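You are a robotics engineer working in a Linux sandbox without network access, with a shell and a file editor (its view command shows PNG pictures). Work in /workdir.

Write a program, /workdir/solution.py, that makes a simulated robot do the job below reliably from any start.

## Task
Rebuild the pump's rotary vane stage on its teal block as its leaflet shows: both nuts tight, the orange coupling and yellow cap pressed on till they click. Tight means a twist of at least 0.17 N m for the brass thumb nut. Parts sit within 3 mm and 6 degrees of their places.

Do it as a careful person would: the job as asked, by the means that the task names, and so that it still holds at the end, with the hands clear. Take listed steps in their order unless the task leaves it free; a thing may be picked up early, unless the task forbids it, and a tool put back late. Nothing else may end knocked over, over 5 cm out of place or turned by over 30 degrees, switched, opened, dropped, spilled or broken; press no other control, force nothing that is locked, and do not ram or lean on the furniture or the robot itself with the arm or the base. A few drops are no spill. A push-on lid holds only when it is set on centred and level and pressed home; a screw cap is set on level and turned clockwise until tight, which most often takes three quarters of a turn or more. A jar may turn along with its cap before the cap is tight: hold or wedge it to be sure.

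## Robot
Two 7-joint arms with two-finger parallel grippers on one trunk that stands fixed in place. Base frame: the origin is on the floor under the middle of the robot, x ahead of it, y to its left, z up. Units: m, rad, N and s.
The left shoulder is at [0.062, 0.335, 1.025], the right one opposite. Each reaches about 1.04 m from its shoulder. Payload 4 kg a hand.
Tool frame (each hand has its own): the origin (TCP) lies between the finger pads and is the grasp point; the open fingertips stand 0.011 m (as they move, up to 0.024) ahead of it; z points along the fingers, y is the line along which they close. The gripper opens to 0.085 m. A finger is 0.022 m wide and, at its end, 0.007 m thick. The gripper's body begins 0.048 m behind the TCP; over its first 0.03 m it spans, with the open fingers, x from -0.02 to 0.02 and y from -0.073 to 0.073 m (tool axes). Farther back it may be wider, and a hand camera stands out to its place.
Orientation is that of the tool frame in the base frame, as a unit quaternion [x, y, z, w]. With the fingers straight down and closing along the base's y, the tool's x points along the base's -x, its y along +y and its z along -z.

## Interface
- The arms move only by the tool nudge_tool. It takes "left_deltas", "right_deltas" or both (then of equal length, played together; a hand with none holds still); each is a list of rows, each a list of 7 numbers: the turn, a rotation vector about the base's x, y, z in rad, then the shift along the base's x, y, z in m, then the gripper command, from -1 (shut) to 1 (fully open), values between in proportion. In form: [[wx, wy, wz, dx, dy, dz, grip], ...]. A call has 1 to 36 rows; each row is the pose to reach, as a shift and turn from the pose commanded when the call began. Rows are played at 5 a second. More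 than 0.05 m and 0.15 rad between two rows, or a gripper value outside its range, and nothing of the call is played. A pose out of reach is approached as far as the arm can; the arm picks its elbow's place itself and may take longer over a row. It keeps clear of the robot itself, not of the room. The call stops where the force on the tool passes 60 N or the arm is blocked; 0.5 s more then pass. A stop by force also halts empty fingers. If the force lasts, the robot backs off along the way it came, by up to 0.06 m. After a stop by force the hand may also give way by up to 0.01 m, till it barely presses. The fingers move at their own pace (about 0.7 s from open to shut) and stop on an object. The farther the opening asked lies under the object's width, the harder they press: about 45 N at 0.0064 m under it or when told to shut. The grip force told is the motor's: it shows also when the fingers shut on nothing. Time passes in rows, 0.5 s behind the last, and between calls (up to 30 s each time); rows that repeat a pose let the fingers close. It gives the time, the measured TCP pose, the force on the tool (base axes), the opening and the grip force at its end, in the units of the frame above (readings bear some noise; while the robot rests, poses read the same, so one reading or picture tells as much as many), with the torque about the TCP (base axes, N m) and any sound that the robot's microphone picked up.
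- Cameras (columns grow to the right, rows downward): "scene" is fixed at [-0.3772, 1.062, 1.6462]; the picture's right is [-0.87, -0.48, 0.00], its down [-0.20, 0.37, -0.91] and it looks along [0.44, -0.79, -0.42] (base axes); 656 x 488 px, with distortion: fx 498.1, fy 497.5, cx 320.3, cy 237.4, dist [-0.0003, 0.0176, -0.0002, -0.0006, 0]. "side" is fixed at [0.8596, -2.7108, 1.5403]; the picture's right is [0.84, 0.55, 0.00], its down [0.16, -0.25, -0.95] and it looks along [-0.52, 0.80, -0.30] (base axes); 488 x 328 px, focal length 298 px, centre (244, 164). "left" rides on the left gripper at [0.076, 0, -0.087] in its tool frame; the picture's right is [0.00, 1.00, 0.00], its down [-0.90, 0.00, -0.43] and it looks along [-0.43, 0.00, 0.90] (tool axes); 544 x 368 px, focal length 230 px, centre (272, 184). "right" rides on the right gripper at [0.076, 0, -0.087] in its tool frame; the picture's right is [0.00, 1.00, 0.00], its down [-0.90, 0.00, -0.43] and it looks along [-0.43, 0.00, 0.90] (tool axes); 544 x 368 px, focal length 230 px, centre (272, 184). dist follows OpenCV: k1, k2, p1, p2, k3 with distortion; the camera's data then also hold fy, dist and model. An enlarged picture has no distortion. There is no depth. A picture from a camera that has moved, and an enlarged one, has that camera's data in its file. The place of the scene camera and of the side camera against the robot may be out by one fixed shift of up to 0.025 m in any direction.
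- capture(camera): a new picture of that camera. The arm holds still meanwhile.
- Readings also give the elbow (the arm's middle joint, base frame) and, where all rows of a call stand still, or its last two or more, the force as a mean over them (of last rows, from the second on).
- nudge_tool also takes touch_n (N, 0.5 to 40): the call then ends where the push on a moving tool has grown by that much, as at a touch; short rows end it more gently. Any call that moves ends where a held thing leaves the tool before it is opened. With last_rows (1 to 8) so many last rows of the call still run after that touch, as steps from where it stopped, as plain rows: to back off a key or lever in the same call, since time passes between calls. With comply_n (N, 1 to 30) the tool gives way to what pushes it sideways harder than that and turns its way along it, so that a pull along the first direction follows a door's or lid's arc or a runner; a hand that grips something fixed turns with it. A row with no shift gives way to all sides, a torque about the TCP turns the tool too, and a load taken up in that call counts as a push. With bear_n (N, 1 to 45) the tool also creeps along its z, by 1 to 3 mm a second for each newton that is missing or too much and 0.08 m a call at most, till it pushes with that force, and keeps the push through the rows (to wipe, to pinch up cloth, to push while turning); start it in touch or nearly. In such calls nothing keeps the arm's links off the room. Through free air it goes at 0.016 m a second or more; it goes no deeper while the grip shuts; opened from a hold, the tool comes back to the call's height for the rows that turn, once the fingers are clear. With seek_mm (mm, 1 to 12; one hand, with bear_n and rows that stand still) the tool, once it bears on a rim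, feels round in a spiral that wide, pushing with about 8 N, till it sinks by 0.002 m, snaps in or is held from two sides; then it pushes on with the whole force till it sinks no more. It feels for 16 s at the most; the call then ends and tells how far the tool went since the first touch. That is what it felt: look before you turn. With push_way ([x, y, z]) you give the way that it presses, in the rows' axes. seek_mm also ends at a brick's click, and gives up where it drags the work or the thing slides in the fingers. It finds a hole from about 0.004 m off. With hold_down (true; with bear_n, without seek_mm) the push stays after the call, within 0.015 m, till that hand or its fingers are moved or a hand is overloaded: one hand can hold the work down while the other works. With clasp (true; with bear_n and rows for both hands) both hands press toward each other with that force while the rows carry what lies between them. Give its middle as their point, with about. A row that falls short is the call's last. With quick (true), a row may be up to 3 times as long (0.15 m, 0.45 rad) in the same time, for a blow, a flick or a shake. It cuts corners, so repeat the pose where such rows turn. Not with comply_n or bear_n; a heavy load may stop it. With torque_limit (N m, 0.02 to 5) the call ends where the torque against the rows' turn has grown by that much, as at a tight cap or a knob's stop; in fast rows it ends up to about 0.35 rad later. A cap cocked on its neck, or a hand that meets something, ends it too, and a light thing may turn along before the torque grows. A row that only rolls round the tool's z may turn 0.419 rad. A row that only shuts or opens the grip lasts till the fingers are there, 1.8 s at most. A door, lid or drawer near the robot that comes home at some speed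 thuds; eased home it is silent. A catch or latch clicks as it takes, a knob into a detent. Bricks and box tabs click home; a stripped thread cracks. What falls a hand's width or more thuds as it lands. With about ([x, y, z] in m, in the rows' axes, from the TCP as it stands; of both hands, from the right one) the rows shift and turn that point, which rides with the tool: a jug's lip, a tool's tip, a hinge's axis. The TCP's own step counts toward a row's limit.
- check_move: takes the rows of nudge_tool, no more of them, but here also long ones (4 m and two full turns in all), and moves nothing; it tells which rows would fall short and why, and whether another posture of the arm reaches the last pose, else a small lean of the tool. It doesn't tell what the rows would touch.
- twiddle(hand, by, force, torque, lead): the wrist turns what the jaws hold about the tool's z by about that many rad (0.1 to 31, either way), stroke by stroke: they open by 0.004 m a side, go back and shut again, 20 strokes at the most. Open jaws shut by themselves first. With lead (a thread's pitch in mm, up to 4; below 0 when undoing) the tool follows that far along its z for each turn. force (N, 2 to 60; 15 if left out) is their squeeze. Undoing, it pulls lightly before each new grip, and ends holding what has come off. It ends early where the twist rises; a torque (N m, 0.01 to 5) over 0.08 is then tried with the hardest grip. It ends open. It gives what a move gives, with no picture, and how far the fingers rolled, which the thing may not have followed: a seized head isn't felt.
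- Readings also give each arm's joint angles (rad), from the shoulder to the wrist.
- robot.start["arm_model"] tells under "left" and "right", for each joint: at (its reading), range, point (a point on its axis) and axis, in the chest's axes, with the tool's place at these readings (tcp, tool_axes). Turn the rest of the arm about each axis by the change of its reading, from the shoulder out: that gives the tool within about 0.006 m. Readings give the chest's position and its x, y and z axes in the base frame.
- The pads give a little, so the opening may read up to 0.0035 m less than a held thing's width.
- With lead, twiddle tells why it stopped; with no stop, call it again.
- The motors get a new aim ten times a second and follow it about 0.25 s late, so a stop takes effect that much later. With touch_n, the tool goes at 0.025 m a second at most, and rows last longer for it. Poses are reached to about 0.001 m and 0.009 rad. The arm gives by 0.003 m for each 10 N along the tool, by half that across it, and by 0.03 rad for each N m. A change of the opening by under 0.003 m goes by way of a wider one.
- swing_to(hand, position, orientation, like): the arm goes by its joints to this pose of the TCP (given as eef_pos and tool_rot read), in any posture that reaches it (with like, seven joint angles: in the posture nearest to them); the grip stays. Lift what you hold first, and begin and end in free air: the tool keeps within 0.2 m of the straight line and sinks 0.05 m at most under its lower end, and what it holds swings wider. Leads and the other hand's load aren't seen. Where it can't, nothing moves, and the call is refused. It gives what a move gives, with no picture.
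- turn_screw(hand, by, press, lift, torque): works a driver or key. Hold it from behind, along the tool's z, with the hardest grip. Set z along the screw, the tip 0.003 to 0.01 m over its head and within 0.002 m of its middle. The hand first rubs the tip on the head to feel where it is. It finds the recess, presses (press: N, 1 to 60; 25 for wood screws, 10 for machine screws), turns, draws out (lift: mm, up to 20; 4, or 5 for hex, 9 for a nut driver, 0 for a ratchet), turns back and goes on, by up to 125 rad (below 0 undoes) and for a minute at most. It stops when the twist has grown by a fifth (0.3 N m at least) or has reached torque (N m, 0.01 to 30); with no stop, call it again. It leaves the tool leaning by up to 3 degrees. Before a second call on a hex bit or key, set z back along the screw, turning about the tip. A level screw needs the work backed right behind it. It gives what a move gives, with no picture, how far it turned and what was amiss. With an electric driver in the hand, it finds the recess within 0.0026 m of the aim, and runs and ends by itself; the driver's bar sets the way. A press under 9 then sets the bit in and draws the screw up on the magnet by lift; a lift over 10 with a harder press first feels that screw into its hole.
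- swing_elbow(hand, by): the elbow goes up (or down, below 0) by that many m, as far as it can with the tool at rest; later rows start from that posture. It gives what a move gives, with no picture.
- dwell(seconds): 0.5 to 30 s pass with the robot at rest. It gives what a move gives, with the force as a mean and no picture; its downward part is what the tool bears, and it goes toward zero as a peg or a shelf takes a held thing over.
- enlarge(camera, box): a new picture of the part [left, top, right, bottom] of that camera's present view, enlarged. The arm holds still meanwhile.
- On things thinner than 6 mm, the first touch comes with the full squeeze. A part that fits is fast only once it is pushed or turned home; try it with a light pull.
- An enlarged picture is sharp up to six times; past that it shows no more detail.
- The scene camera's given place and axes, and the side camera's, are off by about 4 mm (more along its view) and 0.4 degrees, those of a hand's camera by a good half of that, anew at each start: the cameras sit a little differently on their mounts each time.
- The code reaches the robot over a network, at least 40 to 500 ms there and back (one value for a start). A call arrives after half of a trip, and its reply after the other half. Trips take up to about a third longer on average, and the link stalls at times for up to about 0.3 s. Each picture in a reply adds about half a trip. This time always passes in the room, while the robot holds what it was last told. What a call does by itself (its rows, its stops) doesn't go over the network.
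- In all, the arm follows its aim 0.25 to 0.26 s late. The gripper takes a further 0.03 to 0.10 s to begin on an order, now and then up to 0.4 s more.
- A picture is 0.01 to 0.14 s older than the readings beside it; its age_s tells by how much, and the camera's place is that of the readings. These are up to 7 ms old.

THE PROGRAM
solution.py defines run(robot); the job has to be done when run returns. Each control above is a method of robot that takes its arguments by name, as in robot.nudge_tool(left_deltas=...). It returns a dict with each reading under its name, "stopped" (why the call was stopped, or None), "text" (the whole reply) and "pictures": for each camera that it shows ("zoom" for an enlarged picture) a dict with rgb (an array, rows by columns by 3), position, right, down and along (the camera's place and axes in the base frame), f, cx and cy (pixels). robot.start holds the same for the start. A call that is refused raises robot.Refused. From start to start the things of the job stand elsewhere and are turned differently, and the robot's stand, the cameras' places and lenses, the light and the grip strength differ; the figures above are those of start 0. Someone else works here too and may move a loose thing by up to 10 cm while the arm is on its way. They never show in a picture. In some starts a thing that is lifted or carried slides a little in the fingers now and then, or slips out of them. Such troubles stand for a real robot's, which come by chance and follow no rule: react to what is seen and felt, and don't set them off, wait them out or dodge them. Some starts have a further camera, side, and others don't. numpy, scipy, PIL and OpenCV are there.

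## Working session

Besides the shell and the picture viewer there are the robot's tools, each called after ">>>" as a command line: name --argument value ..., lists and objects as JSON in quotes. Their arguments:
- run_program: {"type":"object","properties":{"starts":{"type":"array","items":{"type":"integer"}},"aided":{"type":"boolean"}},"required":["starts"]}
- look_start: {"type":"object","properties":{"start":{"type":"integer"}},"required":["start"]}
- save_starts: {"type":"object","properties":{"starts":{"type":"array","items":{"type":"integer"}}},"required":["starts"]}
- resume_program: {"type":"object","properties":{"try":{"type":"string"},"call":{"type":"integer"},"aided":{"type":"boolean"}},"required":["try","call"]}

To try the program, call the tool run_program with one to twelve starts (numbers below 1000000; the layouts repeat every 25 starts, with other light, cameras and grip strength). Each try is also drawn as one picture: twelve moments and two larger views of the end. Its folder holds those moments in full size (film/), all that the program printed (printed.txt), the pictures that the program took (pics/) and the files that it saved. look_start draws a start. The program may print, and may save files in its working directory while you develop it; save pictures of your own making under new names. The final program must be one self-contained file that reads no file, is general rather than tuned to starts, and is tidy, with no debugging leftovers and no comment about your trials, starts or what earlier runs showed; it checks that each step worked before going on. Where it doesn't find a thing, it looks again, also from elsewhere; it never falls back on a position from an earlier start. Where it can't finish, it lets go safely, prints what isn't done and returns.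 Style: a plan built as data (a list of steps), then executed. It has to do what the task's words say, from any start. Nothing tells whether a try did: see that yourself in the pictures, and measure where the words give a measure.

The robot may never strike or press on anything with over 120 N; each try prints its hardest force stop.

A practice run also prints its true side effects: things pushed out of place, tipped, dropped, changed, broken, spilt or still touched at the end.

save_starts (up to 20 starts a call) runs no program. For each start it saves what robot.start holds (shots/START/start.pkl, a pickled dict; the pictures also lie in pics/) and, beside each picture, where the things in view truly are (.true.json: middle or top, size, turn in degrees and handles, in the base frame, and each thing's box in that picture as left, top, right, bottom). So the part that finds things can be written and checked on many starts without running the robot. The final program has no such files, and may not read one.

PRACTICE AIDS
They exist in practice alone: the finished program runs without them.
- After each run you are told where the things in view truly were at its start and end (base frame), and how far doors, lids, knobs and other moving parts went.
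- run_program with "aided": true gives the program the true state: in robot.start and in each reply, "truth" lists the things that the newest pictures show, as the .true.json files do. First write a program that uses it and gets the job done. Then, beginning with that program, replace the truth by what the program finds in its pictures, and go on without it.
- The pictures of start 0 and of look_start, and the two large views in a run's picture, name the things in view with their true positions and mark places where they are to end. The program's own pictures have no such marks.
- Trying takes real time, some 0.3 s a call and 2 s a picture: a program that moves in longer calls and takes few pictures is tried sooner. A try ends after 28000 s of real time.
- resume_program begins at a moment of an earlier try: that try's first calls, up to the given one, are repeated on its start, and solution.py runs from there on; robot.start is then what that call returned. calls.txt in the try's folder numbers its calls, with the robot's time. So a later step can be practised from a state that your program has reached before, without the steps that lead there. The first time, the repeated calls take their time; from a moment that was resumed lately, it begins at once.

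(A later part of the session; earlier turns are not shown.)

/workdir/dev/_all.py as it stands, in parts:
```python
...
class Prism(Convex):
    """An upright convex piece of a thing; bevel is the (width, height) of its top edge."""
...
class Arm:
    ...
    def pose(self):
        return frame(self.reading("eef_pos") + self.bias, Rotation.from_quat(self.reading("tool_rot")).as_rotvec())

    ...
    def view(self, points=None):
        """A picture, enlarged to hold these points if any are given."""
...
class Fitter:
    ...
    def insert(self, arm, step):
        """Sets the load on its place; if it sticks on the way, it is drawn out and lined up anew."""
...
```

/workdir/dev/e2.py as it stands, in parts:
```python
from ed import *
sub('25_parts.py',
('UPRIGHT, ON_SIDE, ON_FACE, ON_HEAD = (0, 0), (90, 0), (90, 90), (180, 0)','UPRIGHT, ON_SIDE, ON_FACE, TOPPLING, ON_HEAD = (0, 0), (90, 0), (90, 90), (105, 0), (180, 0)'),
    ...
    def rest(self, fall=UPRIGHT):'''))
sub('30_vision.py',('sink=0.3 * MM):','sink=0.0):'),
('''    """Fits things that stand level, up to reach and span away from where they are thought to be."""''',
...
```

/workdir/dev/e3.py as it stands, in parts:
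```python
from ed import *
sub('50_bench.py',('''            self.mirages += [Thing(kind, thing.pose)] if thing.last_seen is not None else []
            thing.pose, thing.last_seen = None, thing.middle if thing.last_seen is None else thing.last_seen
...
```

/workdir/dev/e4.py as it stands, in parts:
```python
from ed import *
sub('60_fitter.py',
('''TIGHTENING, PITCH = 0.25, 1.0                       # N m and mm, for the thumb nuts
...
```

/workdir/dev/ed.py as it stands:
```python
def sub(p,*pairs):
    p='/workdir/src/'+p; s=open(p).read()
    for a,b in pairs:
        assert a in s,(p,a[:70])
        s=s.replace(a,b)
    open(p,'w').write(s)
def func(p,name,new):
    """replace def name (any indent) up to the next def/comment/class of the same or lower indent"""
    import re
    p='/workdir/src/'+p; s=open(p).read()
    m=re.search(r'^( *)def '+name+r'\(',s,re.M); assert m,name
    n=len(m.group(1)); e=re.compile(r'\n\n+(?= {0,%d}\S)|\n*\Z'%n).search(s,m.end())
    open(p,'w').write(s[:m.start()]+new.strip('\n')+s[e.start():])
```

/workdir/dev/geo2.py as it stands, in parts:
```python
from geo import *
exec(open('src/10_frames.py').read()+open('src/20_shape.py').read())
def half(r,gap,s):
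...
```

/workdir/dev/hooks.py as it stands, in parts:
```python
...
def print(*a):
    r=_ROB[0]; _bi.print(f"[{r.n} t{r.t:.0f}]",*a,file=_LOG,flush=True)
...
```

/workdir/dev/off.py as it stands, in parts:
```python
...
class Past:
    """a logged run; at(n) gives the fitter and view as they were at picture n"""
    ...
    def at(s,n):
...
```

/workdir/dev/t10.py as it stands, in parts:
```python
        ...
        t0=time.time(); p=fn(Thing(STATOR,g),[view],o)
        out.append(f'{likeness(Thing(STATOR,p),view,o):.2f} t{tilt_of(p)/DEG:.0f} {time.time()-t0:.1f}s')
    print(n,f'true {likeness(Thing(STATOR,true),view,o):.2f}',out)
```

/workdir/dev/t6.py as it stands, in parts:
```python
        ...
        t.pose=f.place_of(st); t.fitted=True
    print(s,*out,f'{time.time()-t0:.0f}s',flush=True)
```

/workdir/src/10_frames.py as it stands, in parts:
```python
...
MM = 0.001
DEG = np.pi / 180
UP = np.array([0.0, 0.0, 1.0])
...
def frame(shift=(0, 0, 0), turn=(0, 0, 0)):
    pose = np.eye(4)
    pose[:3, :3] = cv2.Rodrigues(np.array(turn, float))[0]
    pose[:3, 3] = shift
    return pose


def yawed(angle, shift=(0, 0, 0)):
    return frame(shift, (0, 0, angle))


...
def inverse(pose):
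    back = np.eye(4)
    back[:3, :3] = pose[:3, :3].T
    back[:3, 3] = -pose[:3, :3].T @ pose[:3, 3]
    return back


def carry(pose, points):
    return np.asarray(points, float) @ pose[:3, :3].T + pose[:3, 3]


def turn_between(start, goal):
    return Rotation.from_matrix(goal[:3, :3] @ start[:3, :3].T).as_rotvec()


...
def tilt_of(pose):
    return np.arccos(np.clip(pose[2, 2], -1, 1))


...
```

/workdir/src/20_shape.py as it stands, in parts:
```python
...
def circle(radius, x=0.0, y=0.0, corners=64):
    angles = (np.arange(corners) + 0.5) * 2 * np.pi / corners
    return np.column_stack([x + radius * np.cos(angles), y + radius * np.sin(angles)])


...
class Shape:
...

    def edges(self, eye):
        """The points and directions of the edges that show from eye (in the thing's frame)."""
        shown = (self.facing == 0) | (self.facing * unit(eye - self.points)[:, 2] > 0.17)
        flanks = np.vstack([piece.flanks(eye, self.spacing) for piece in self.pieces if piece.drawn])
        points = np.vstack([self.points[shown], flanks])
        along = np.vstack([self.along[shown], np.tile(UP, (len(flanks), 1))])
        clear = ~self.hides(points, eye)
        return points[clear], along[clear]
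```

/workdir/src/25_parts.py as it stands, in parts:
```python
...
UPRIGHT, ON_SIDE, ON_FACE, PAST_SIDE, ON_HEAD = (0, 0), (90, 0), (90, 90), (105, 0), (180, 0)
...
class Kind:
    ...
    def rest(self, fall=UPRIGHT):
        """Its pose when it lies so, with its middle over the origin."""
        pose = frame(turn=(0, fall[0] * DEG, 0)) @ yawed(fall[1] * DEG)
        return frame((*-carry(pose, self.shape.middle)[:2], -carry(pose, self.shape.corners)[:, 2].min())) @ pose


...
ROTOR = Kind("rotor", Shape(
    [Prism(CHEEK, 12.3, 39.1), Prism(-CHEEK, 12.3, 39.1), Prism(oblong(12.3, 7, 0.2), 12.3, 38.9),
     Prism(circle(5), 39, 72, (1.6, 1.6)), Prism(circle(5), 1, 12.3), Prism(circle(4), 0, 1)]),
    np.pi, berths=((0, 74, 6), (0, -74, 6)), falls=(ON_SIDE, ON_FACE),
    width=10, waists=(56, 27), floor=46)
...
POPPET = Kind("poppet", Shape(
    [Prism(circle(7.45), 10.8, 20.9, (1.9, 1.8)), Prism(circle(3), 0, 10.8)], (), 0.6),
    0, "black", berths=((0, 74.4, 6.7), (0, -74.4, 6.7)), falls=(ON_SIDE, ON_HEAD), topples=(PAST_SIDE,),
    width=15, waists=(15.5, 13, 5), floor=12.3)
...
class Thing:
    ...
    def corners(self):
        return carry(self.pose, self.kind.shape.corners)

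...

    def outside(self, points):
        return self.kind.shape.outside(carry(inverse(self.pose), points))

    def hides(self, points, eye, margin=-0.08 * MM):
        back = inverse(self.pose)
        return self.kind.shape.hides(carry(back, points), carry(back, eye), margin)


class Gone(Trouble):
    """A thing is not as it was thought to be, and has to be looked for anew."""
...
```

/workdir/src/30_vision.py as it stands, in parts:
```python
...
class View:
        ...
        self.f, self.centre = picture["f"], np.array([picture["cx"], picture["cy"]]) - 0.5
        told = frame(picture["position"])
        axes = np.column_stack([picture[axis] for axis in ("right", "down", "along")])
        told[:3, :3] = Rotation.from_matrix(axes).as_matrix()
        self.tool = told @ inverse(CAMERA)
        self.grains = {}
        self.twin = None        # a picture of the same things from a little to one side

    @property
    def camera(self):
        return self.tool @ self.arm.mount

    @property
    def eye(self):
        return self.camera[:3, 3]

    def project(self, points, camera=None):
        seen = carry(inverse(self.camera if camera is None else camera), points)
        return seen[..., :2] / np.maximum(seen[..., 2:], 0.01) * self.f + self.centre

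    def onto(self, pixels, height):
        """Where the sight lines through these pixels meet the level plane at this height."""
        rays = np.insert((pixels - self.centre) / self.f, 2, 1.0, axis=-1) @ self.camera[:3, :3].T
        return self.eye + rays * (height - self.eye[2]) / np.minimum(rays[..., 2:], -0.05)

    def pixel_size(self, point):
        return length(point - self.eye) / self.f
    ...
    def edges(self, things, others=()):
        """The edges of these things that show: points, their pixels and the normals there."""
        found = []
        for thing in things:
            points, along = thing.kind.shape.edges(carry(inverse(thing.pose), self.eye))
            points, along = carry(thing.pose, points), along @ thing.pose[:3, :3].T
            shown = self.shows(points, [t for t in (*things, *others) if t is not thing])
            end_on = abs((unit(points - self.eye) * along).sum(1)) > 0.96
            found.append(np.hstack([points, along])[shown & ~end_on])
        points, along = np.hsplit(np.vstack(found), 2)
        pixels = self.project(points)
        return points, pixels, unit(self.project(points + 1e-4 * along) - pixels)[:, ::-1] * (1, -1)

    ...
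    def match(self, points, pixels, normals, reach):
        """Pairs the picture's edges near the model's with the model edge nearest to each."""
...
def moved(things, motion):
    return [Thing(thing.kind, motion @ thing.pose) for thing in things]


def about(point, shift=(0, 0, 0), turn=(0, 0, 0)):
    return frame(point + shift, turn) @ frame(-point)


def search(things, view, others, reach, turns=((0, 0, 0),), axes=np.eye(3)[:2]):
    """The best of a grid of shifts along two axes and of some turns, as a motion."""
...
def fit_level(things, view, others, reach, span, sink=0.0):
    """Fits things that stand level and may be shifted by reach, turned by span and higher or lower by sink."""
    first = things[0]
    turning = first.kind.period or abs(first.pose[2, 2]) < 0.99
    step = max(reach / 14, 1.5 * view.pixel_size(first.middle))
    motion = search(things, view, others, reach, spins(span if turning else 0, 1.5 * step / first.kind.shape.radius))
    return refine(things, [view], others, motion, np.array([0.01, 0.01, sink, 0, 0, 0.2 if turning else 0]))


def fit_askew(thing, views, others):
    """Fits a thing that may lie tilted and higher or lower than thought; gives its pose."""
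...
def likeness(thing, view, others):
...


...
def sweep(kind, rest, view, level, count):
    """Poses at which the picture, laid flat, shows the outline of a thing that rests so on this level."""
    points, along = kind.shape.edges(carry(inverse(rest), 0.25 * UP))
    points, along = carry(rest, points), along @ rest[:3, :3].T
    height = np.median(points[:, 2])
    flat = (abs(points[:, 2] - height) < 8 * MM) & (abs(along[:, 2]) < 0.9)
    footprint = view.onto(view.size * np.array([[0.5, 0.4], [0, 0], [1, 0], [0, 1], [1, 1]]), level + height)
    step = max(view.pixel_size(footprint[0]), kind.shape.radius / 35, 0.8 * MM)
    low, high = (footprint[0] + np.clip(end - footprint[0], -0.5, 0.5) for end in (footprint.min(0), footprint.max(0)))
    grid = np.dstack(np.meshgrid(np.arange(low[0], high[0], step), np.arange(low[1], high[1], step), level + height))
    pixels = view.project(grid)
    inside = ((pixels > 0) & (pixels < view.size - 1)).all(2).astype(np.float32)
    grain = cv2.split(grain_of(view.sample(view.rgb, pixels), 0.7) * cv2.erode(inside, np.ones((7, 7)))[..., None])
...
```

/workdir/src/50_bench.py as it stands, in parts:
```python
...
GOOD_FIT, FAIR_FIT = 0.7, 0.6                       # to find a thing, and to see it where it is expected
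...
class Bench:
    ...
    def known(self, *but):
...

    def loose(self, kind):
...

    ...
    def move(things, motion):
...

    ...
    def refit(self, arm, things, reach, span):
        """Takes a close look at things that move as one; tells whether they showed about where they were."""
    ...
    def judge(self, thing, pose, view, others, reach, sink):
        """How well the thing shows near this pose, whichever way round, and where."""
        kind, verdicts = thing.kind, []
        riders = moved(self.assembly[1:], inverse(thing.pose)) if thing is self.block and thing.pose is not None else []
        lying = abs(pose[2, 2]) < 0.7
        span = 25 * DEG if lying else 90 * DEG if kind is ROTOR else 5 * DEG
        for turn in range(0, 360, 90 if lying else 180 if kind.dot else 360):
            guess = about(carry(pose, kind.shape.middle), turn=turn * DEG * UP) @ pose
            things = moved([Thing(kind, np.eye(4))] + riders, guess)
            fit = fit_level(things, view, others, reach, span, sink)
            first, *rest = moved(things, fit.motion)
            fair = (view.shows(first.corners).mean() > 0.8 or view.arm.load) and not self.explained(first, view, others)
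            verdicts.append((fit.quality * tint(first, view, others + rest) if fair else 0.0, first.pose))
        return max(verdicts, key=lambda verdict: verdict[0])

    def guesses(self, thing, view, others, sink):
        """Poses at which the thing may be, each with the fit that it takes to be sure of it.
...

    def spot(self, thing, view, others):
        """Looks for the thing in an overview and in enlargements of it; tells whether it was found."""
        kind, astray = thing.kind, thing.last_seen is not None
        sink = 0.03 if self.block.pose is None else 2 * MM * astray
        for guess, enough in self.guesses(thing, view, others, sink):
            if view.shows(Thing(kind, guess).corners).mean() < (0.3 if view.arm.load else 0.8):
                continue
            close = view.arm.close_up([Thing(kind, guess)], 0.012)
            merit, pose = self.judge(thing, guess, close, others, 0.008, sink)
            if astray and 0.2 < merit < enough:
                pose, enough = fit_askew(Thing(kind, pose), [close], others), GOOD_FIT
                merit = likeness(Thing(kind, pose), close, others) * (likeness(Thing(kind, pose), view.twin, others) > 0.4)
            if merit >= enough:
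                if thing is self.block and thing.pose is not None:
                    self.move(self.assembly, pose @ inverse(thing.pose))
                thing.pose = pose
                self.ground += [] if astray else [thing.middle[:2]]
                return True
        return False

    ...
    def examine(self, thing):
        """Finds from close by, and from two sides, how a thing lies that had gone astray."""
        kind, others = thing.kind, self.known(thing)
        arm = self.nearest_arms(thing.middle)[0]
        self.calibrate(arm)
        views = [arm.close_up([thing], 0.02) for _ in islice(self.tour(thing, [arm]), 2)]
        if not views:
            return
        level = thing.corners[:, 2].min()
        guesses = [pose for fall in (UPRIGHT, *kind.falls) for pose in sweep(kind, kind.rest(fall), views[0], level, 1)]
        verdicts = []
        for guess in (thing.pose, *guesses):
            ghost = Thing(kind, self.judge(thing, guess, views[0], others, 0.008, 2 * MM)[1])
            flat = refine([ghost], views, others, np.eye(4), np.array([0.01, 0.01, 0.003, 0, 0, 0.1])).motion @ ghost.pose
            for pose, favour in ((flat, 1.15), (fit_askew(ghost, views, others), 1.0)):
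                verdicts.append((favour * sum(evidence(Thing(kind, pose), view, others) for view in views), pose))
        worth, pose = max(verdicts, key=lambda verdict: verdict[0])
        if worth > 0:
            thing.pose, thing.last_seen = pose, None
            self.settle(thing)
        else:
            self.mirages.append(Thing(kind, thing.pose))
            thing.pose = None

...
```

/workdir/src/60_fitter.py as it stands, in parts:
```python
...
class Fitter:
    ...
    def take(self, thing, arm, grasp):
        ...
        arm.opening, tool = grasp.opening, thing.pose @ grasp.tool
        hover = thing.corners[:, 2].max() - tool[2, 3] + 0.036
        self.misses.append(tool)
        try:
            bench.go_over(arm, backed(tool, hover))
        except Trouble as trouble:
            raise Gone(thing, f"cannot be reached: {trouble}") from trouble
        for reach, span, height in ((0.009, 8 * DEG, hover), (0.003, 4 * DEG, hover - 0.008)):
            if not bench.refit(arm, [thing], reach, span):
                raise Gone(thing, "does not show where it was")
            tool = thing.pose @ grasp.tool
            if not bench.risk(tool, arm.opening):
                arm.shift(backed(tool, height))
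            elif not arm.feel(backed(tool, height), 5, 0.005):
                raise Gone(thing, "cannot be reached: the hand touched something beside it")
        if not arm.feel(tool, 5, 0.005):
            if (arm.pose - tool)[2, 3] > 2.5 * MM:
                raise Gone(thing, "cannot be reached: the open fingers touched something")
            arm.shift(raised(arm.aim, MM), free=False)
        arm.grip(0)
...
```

View /workdir/dev/m.png

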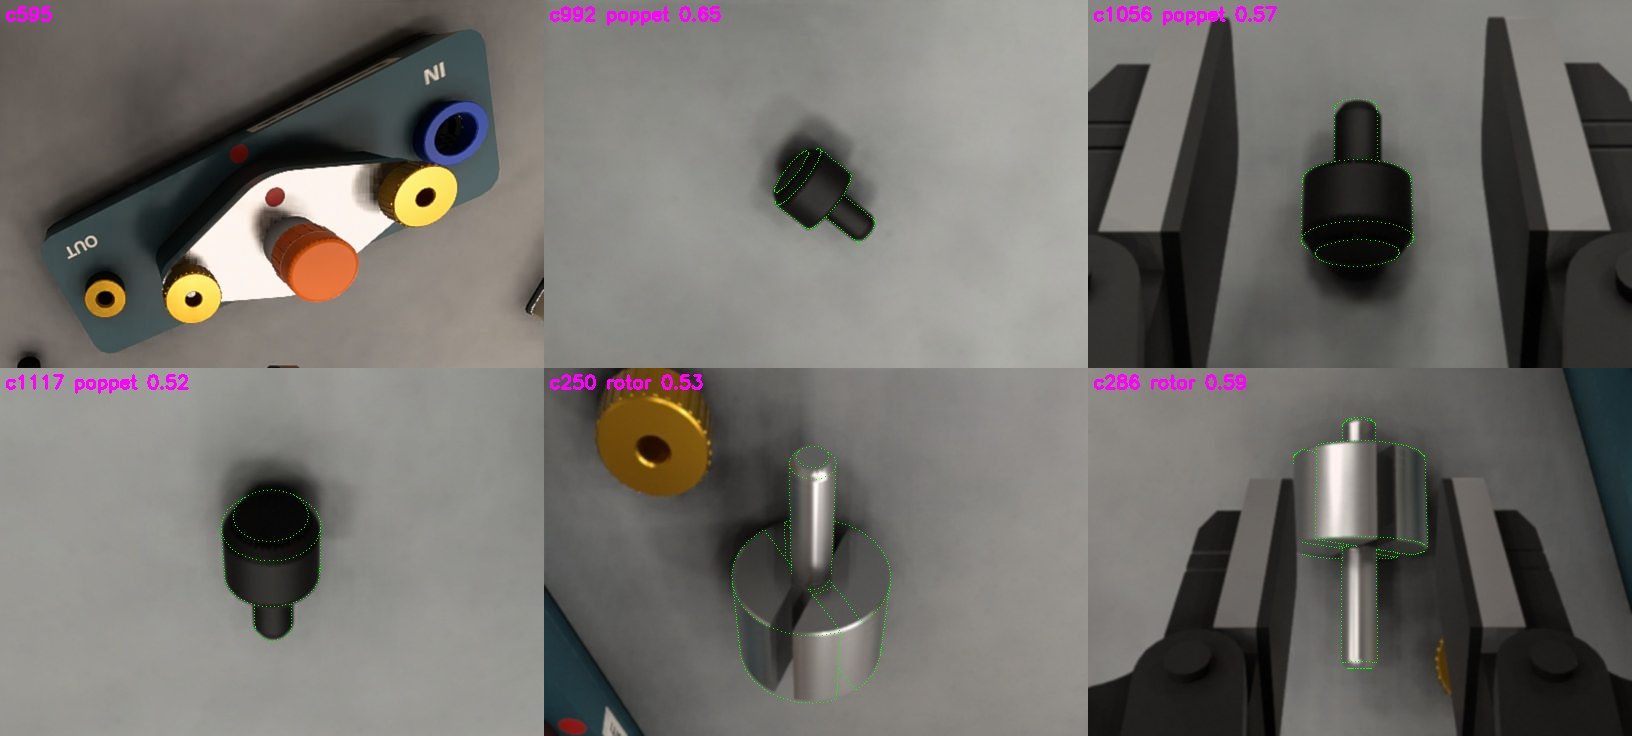

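```bash
cd /workdir; python - <<'E'
import sys; sys.path.insert(0,'dev')
from ed import sub, func
sub('20_shape.py',
('''    def edges(self, eye):''','''    def edges(self, eye, outline_only=False):'''),
('''        clear = ~self.hides(points, eye)
''','''        clear = ~self.hides(points, eye)
        if outline_only:
            clear &= ~self.hides(2 * points - eye, eye, -0.2 * MM)
'''))
sub('25_parts.py',
('''    def outside(self, points):
        return self.kind.shape.outside''','''    @property
    def lying(self):
        return abs(self.pose[2, 2]) < 0.7

    def edges(self, eye):
        """The points and directions of the edges that show from eye; of a black thing on its side, its outline."""
        points, along = self.kind.shape.edges(carry(inverse(self.pose), eye), self.kind.colour == "black" and self.lying)
        return carry(self.pose, points), along @ self.pose[:3, :3].T

    def outside(self, points):
        return self.kind.shape.outside'''))
sub('30_vision.py',
('''            points, along = thing.kind.shape.edges(carry(inverse(thing.pose), self.eye))
            points, along = carry(thing.pose, points), along @ thing.pose[:3, :3].T
''','''            points, along = thing.edges(self.eye)
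'''),
('''    points, along = kind.shape.edges(carry(inverse(rest), 0.25 * UP))
    points, along = carry(rest, points), along @ rest[:3, :3].T
''','''    points, along = Thing(kind, rest).edges(0.25 * UP)
'''),
('''1.5 * step / first.kind.shape.radius))
''','''1.5 * step / first.kind.shape.radius))
    if first.kind is ROTOR and first.lying:
        rolls = np.outer(np.arange(0, np.pi, max(step / 0.015, 3 * DEG)), (motion @ first.pose)[:3, 2])
        motion = search(moved(things, motion), view, others, step, rolls) @ motion
'''),
("Fits things that stand level and may be","Fits things that rest level and may be"))
sub('50_bench.py',("lying = abs(pose[2, 2]) < 0.7","lying = Thing(kind, pose).lying"))
E
cd dev; cat > t15.py <<'E'
from off import *
import time
ims=[]
def draw(v,t,others,label):
    im=np.clip(v.rgb,0,255).astype(np.uint8).copy()
    for u in v.edges([t],others)[1]: cv2.circle(im,tuple(int(c) for c in np.round(u)),0,(0,255,0),-1)
    cv2.putText(im,label,(5,20),0,0.6,(255,0,255),2); ims.append(im[:,:,::-1])
for run,kind,calls in (('030_start9',POPPET,(1054,1056,1117)),('030_start2',ROTOR,(250,284,286))):
    P=Past(run)
    for n in calls:
        f,arm,v=P.at(n); b=f.bench; t=b.loose(kind)[0]; t0=time.time()
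        fit=fit_level([t],v,b.known(t),0.003,3*DEG); t.move(fit.motion); print(run,n,round(fit.quality,2),round(time.time()-t0,2)); draw(v,t,b.known(t),f'{n} {fit.quality:.2f}')
    lo,hi=(590,668) if kind is POPPET else (75,150)
    caps=[e[0] for e in P.L if e[1]=='capture' and lo<e[0]<hi]
    for a,c in zip(caps[::2],caps[1::2]):
        tw=P.at(a)[2]; f,arm,v=P.at(c); v.twin=tw; b=f.bench; t=b.loose(kind)[0]; t0=time.time(); others=b.known(t)
        G=list(b.guesses(t,v,others,0.002))
        print(c,f'{time.time()-t0:.0f}s',[(*map(int,Thing(kind,p).middle/MM),int(tilt_of(p)/DEG),round(float(likeness(Thing(kind,p),v,others)),2)) for p,e in G[2:5]])
cv2.imwrite('m.png',np.vstack([np.hstack(ims[:3]),np.hstack(ims[3:])]))
E
python t15.py
```

```text
030_start9 1054 0.82 0.07
030_start9 1056 0.66 0.08
030_start9 1117 0.68 0.07
602 3s [(436, 167, 751, 180, 0.55), (437, 161, 751, 0, 0.63)]
611 3s [(437, 162, 750, 0, 0.69), (433, 164, 750, 180, 0.54)]
620 4s [(899, 137, 751, 0, 0.53), (900, 138, 750, 0, 0.54)]
628 3s [(431, 162, 750, 0, 0.72), (432, 165, 750, 180, 0.54), (525, 104, 809, 90, 0.34)]
636 3s [(435, 166, 750, 180, 0.7), (435, 166, 750, 180, 0.69), (441, 168, 750, 0, 0.48)]
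647 3s [(433, 166, 750, 180, 0.73), (438, 165, 751, 0, 0.66), (429, 163, 747, 90, 0.61)]
655 3s [(434, 160, 750, 0, 0.62), (432, 164, 750, 180, 0.44)]
664 2s []
030_start2 250 0.77 0.36
030_start2 284 0.69 0.43
030_start2 286 0.79 0.41
79 30s [(833, 54, 760, 90, 0.64), (833, 54, 760, 90, 0.61), (799, 218, 760, 90, 0.54)]
96 21s [(763, 250, 759, 90, 0.55), (709, 330, 760, 90, 0.55), (702, 322, 760, 90, 0.47)]
108 24s [(833, 54, 762, 90, 0.57), (817, 49, 759, 90, 0.48), (817, 59, 776, 0, 0.41)]
118 25s []
123 34s [(768, 94, 776, 90, 0.48), (730, 70, 776, 90, 0.43)]
131 19s [(702, 333, 759, 90, 0.57), (702, 333, 759, 90, 0.56), (624, 416, 760, 90, 0.53)]
139 26s [(840, 234, 759, 90, 0.54), (852, 238, 759, 90, 0.58), (816, 217, 759, 90, 0.53)]
```

View /workdir/dev/m.png

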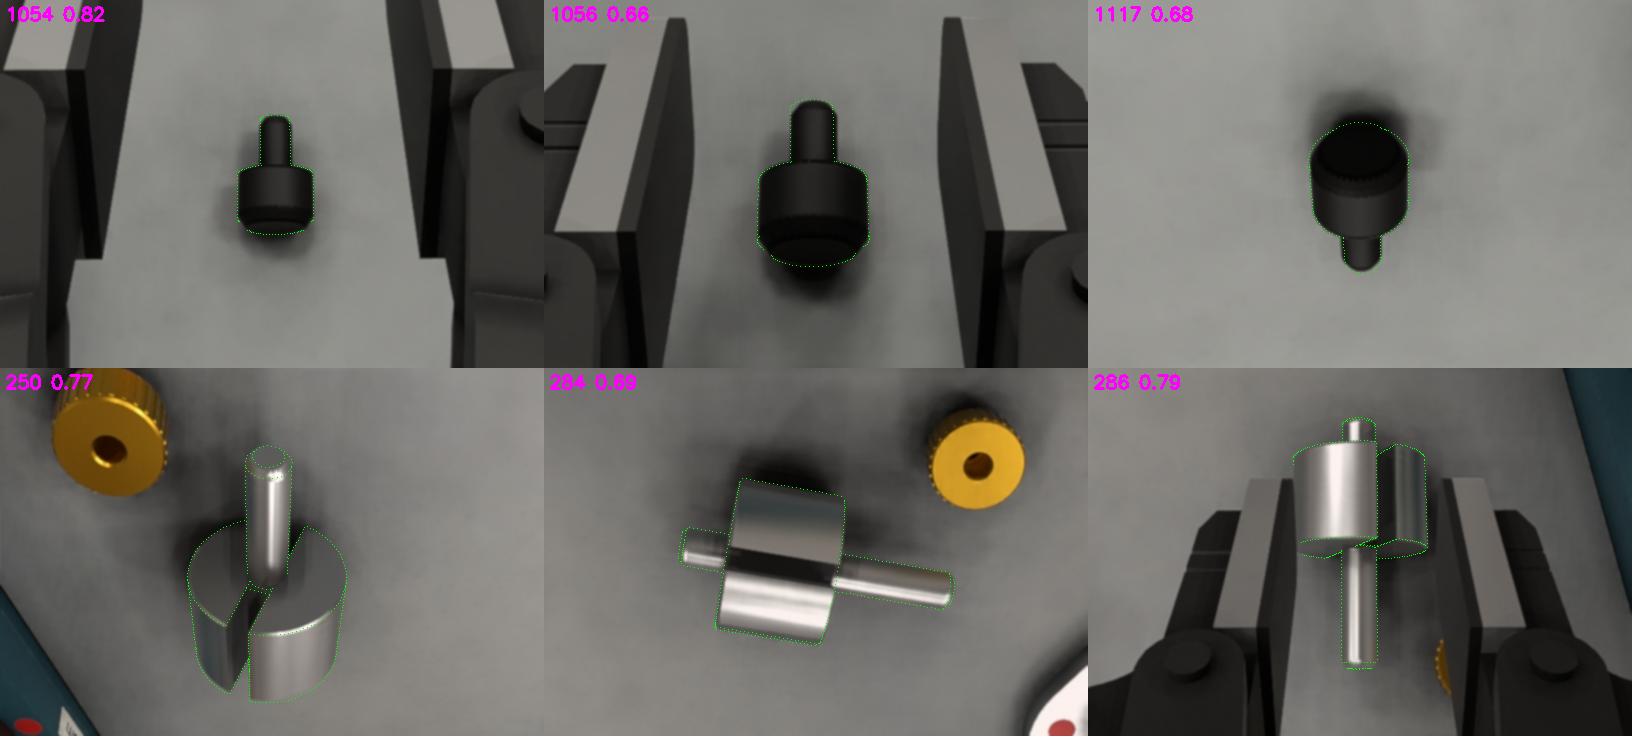

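```bash
cd /workdir; python - <<'E'
import sys; sys.path.insert(0,'dev')
from ed import sub, func
sub('25_parts.py',("Prism(circle(3), 0, 10.8)], (), 0.6)","Prism(circle(2.95), 1.2, 10.8), Prism(circle(2), 0, 1.2)], (), 0.6)"))
sub('30_vision.py',("np.arange(0, np.pi, max(step / 0.015, 3 * DEG))","np.arange(-90 * DEG, 90 * DEG, max(step / 0.015, 3 * DEG))"))
sub('60_fitter.py',
('''            if not bench.refit(arm, [thing], reach, span):
                raise Gone(thing, "does not show where it was")
            tool = thing.pose @ grasp.tool
''','''            was = replace(thing)
            if not bench.refit(arm, [thing], reach, span):
                raise Gone(thing, "does not show where it was")
            tool = about(was.middle, thing.middle - was.middle, turn_between(was.pose, thing.pose) * UP) @ tool
'''))
sub('50_bench.py',
('''            if astray and 0.2 < merit < enough:
                pose, enough = fit_askew(Thing(kind, pose), [close], others), GOOD_FIT
                merit = likeness(Thing(kind, pose), close, others) * (likeness(Thing(kind, pose), view.twin, others) > 0.4)
''','''            if astray and 0.2 < merit < enough:
                _, pose = max(self.ways_to_lie(Thing(kind, pose), close, others), key=lambda verdict: verdict[0])
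                ghosts = Thing(kind, pose), Thing(kind, fit_askew(Thing(kind, pose), [close], others))
                ghost, enough = max(ghosts, key=lambda ghost: likeness(ghost, close, others)), GOOD_FIT
                merit, pose = likeness(ghost, close, others) * (likeness(ghost, view.twin, others) > 0.4), ghost.pose
'''),
('''    def spot(self''','''    def ways_to_lie(self, thing, view, others):
        """The verdicts on the thing's present pose and on the other ways in which it may lie in this close view."""
        kind, level = thing.kind, max(self.table, thing.corners[:, 2].min())
        poses = [pose for fall in (UPRIGHT, *kind.falls) for pose in sweep(kind, kind.rest(fall), view, level, 1)]
        return [self.judge(thing, pose, view, others, 0.008, 2 * MM) for pose in (thing.pose, *poses)]

    def spot(self'''),
('''        level = thing.corners[:, 2].min()
        guesses = [pose for fall in (UPRIGHT, *kind.falls) for pose in sweep(kind, kind.rest(fall), views[0], level, 1)]
        verdicts = []
        for guess in (thing.pose, *guesses):
            ghost = Thing(kind, self.judge(thing, guess, views[0], others, 0.008, 2 * MM)[1])
''','''        verdicts = []
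        for _, guess in self.ways_to_lie(thing, views[0], others):
            ghost = Thing(kind, guess)
'''))
E
cd dev; cat > t16.py <<'E'
from off import *
import time,re
ims=[]
def draw(v,t,others,label):
    im=np.clip(v.rgb,0,255).astype(np.uint8).copy()
    for u in v.edges([t],others)[1]: cv2.circle(im,tuple(int(c) for c in np.round(u)),1,(0,255,0),-1)
    cv2.putText(im,label,(5,40),0,1.3,(255,0,255),3); ims.append(cv2.resize(im[:,:,::-1],None,fx=.5,fy=.5,interpolation=cv2.INTER_AREA))
for run,kind,lo,hi in (('030_start9',POPPET,596,668),('030_start2',ROTOR,75,150)):
    P=Past(run); caps=[e[0] for e in P.L if e[1]=='capture']
    for l in open(f'/workdir/runs/{run}/dev.txt'):
        m=re.match(r'\[(\d+) t\d+\] +judge '+kind.name+r' ([\d.]+) \[(.*)\] yaw (\S+) tilt (\S+)',l)
        if not m or not lo<int(m[1])<hi or not 0.2<float(m[2])<0.7: continue
        n=int(m[1]); f,arm,v=P.at(n); b=f.bench; t=b.loose(kind)[0]; others=b.known(t); tw=P.at([c for c in caps if c<n][-2])[2]
        pose=yawed((float(m[4])+180*(float(m[5])>170))*DEG,np.array(m[3].split(),float)*MM)@frame(turn=(0,float(m[5])*DEG,0))
        if 80<float(m[5])<100: pose[2,3]=max(pose[2,3],0)
        t0=time.time(); q,pose=max(b.ways_to_lie(Thing(kind,pose),v,others),key=lambda x:x[0])
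        g=max((Thing(kind,pose),Thing(kind,fit_askew(Thing(kind,pose),[v],others))),key=lambda g:likeness(g,v,others))
        q2,q3=likeness(g,v,others),likeness(g,tw,others)
        if q2>0.55: print(n,m[2],f'{q:.2f} {q2:.2f} twin {q3:.2f}',(g.middle/MM).round(),round(tilt_of(g.pose)/DEG),f'{time.time()-t0:.1f}s'); draw(v,g,others,f'{n} {q2:.2f}')
while len(ims)%6: ims.append(ims[0]*0)
cv2.imwrite('m.png',np.vstack([np.hstack(ims[i:i+6]) for i in range(0,len(ims),6)]))
E
python t16.py
```

```text
605 0.47 0.80 0.87 twin 0.64 [429. 165. 745.] 93 1.3s
606 0.53 0.81 0.87 twin 0.63 [428. 165. 744.] 92 1.3s
607 0.35 0.30 0.62 twin 0.06 [581. 123. 770.] 102 1.5s
615 0.49 0.87 0.87 twin 0.60 [429. 164. 747.] 90 1.6s
616 0.41 0.87 0.87 twin 0.60 [429. 165. 745.] 92 1.6s
629 0.43 0.83 0.83 twin 0.65 [429. 165. 747.] 90 1.8s
630 0.32 0.84 0.84 twin 0.63 [429. 165. 747.] 90 1.5s
648 0.51 0.86 0.86 twin 0.71 [430. 164. 747.] 90 1.7s
649 0.54 0.84 0.84 twin 0.70 [430. 164. 748.] 90 1.6s
657 0.27 0.75 0.84 twin 0.69 [429. 165. 746.] 89 1.2s
658 0.32 0.74 0.87 twin 0.70 [429. 165. 746.] 88 1.2s
88 0.43 0.52 0.60 twin 0.58 [831.  56. 761.] 96 12.9s
90 0.46 0.54 0.67 twin 0.61 [831.  56. 761.] 96 12.3s
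91 0.28 0.53 0.65 twin 0.61 [831.  56. 761.] 96 10.5s
111 0.49 0.55 0.75 twin 0.63 [831.  56. 762.] 95 14.1s
113 0.28 0.55 0.67 twin 0.65 [831.  55. 762.] 96 12.6s
132 0.58 0.57 0.57 twin 0.55 [703. 334. 760.] 90 13.4s
134 0.46 0.58 0.58 twin 0.46 [723. 353. 760.] 90 12.9s
```

View /workdir/dev/m.png

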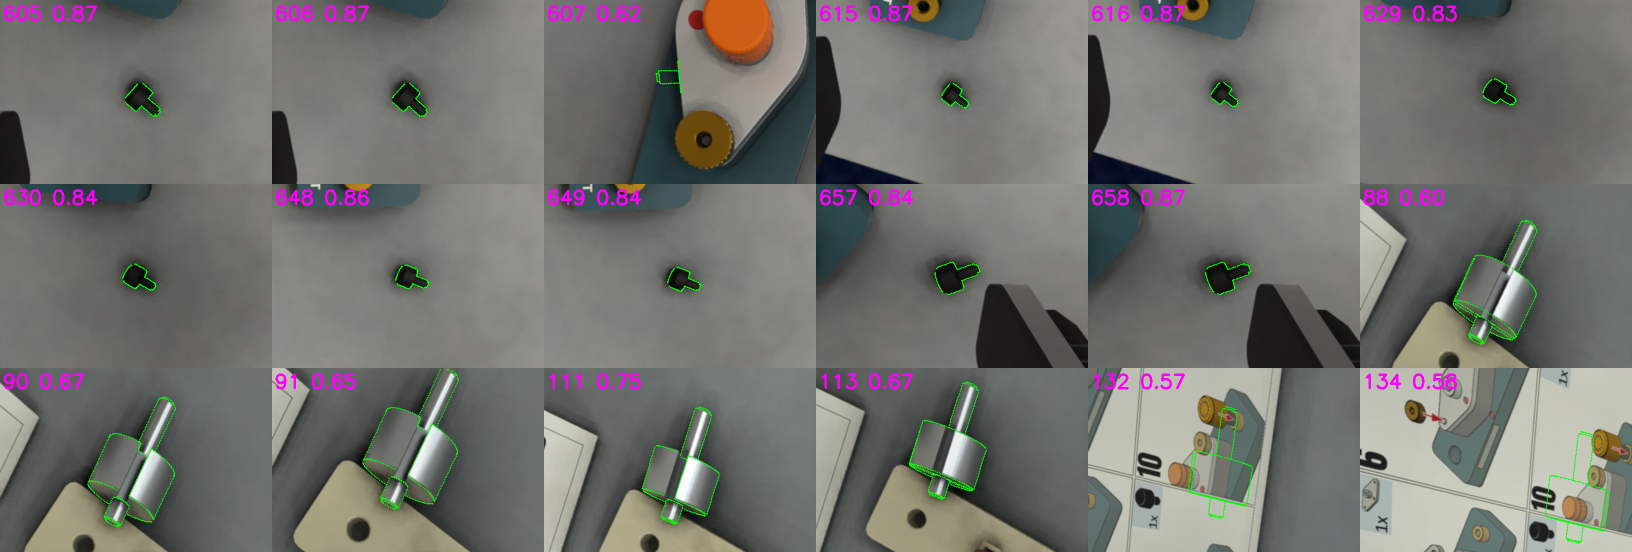

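```bash
cd /workdir && ls && ls src dev && wc -l src/*.py && cat dev/build.sh dev/res.sh dev/s.sh
```

```text
dev
dev.txt
old
pics
runs
shots
snaps.pkl
solution.py
src
start0
dev:
_all.py
ba.py
build.sh
cal5.npy
col.py
e1.py
e2.py
e3.py
e4.py
ed.py
exp1.py
exp2.py
exp3.py
explib.py
fing.py
fm.py
geo.py
geo2.py
hooks.py
hp.py
lay.py
logs.py
m.png
mont.py
o1.txt
off.py
pm.py
rec.py
rect.py
replay.py
res.sh
s.sh
stitch.py
t1.py
t10.py
t11.py
t12.py
t13.py
t14.py
t15.py
t16.py
t2.py
t3.py
t4.py
t5.py
t6.py
t7.py
t8.py
t9.py
tmp
tr.py
v.sh
w.sh

src:
10_frames.py
20_shape.py
25_parts.py
30_vision.py
40_arm.py
50_bench.py
60_fitter.py
70_plan.py
   84 src/10_frames.py
  127 src/20_shape.py
  183 src/25_parts.py
  327 src/30_vision.py
  245 src/40_arm.py
  349 src/50_bench.py
  550 src/60_fitter.py
   46 src/70_plan.py
 1911 total
#!/bin/bash
# build.sh [RUNFOLDER CALL]
cd /workdir; cat src/*.py dev/rec.py dev/hooks.py > solution.py
[ -n "$1" ] && echo "_REPLAY=('/workdir/runs/$1',$2)" >> solution.py
python -m pyflakes solution.py 2>/dev/null; python -c "import runpy; runpy.run_path('solution.py')"; date
#!/bin/bash
# res.sh RUNFOLDER first_step end_step
cd /workdir; dev/build.sh; echo "_RESUME=('$1',$2,$3)" >> solution.py
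#!/bin/bash
# summary of a run number
for d in $(ls -d /workdir/runs/$1_* | sort -t t -k3 -n); do echo "== $(basename $d) done $(grep -c Done: $d/dev.txt) snaps $(grep -c 'snap' $d/dev.txt) tight $(grep -c 'torque asked' $d/dev.txt) twiddles $(grep -c 'twiddle' $d/dev.txt) seeks $(grep -c 'nudge_tool 10 ' $d/dev.txt) $(tail -1 $d/dev.txt | cut -c1-25)"; grep -v "  fit \|judge\|feel\|HOLD True\|CHOOSE\|TAKEN\|CAL \|CALL\|INSPECT\|Done:\|END" $d/dev.txt | sed 's/  */ /g; s/\[ /[/g; s/ \]/]/g'| cut -c1-150; done
```

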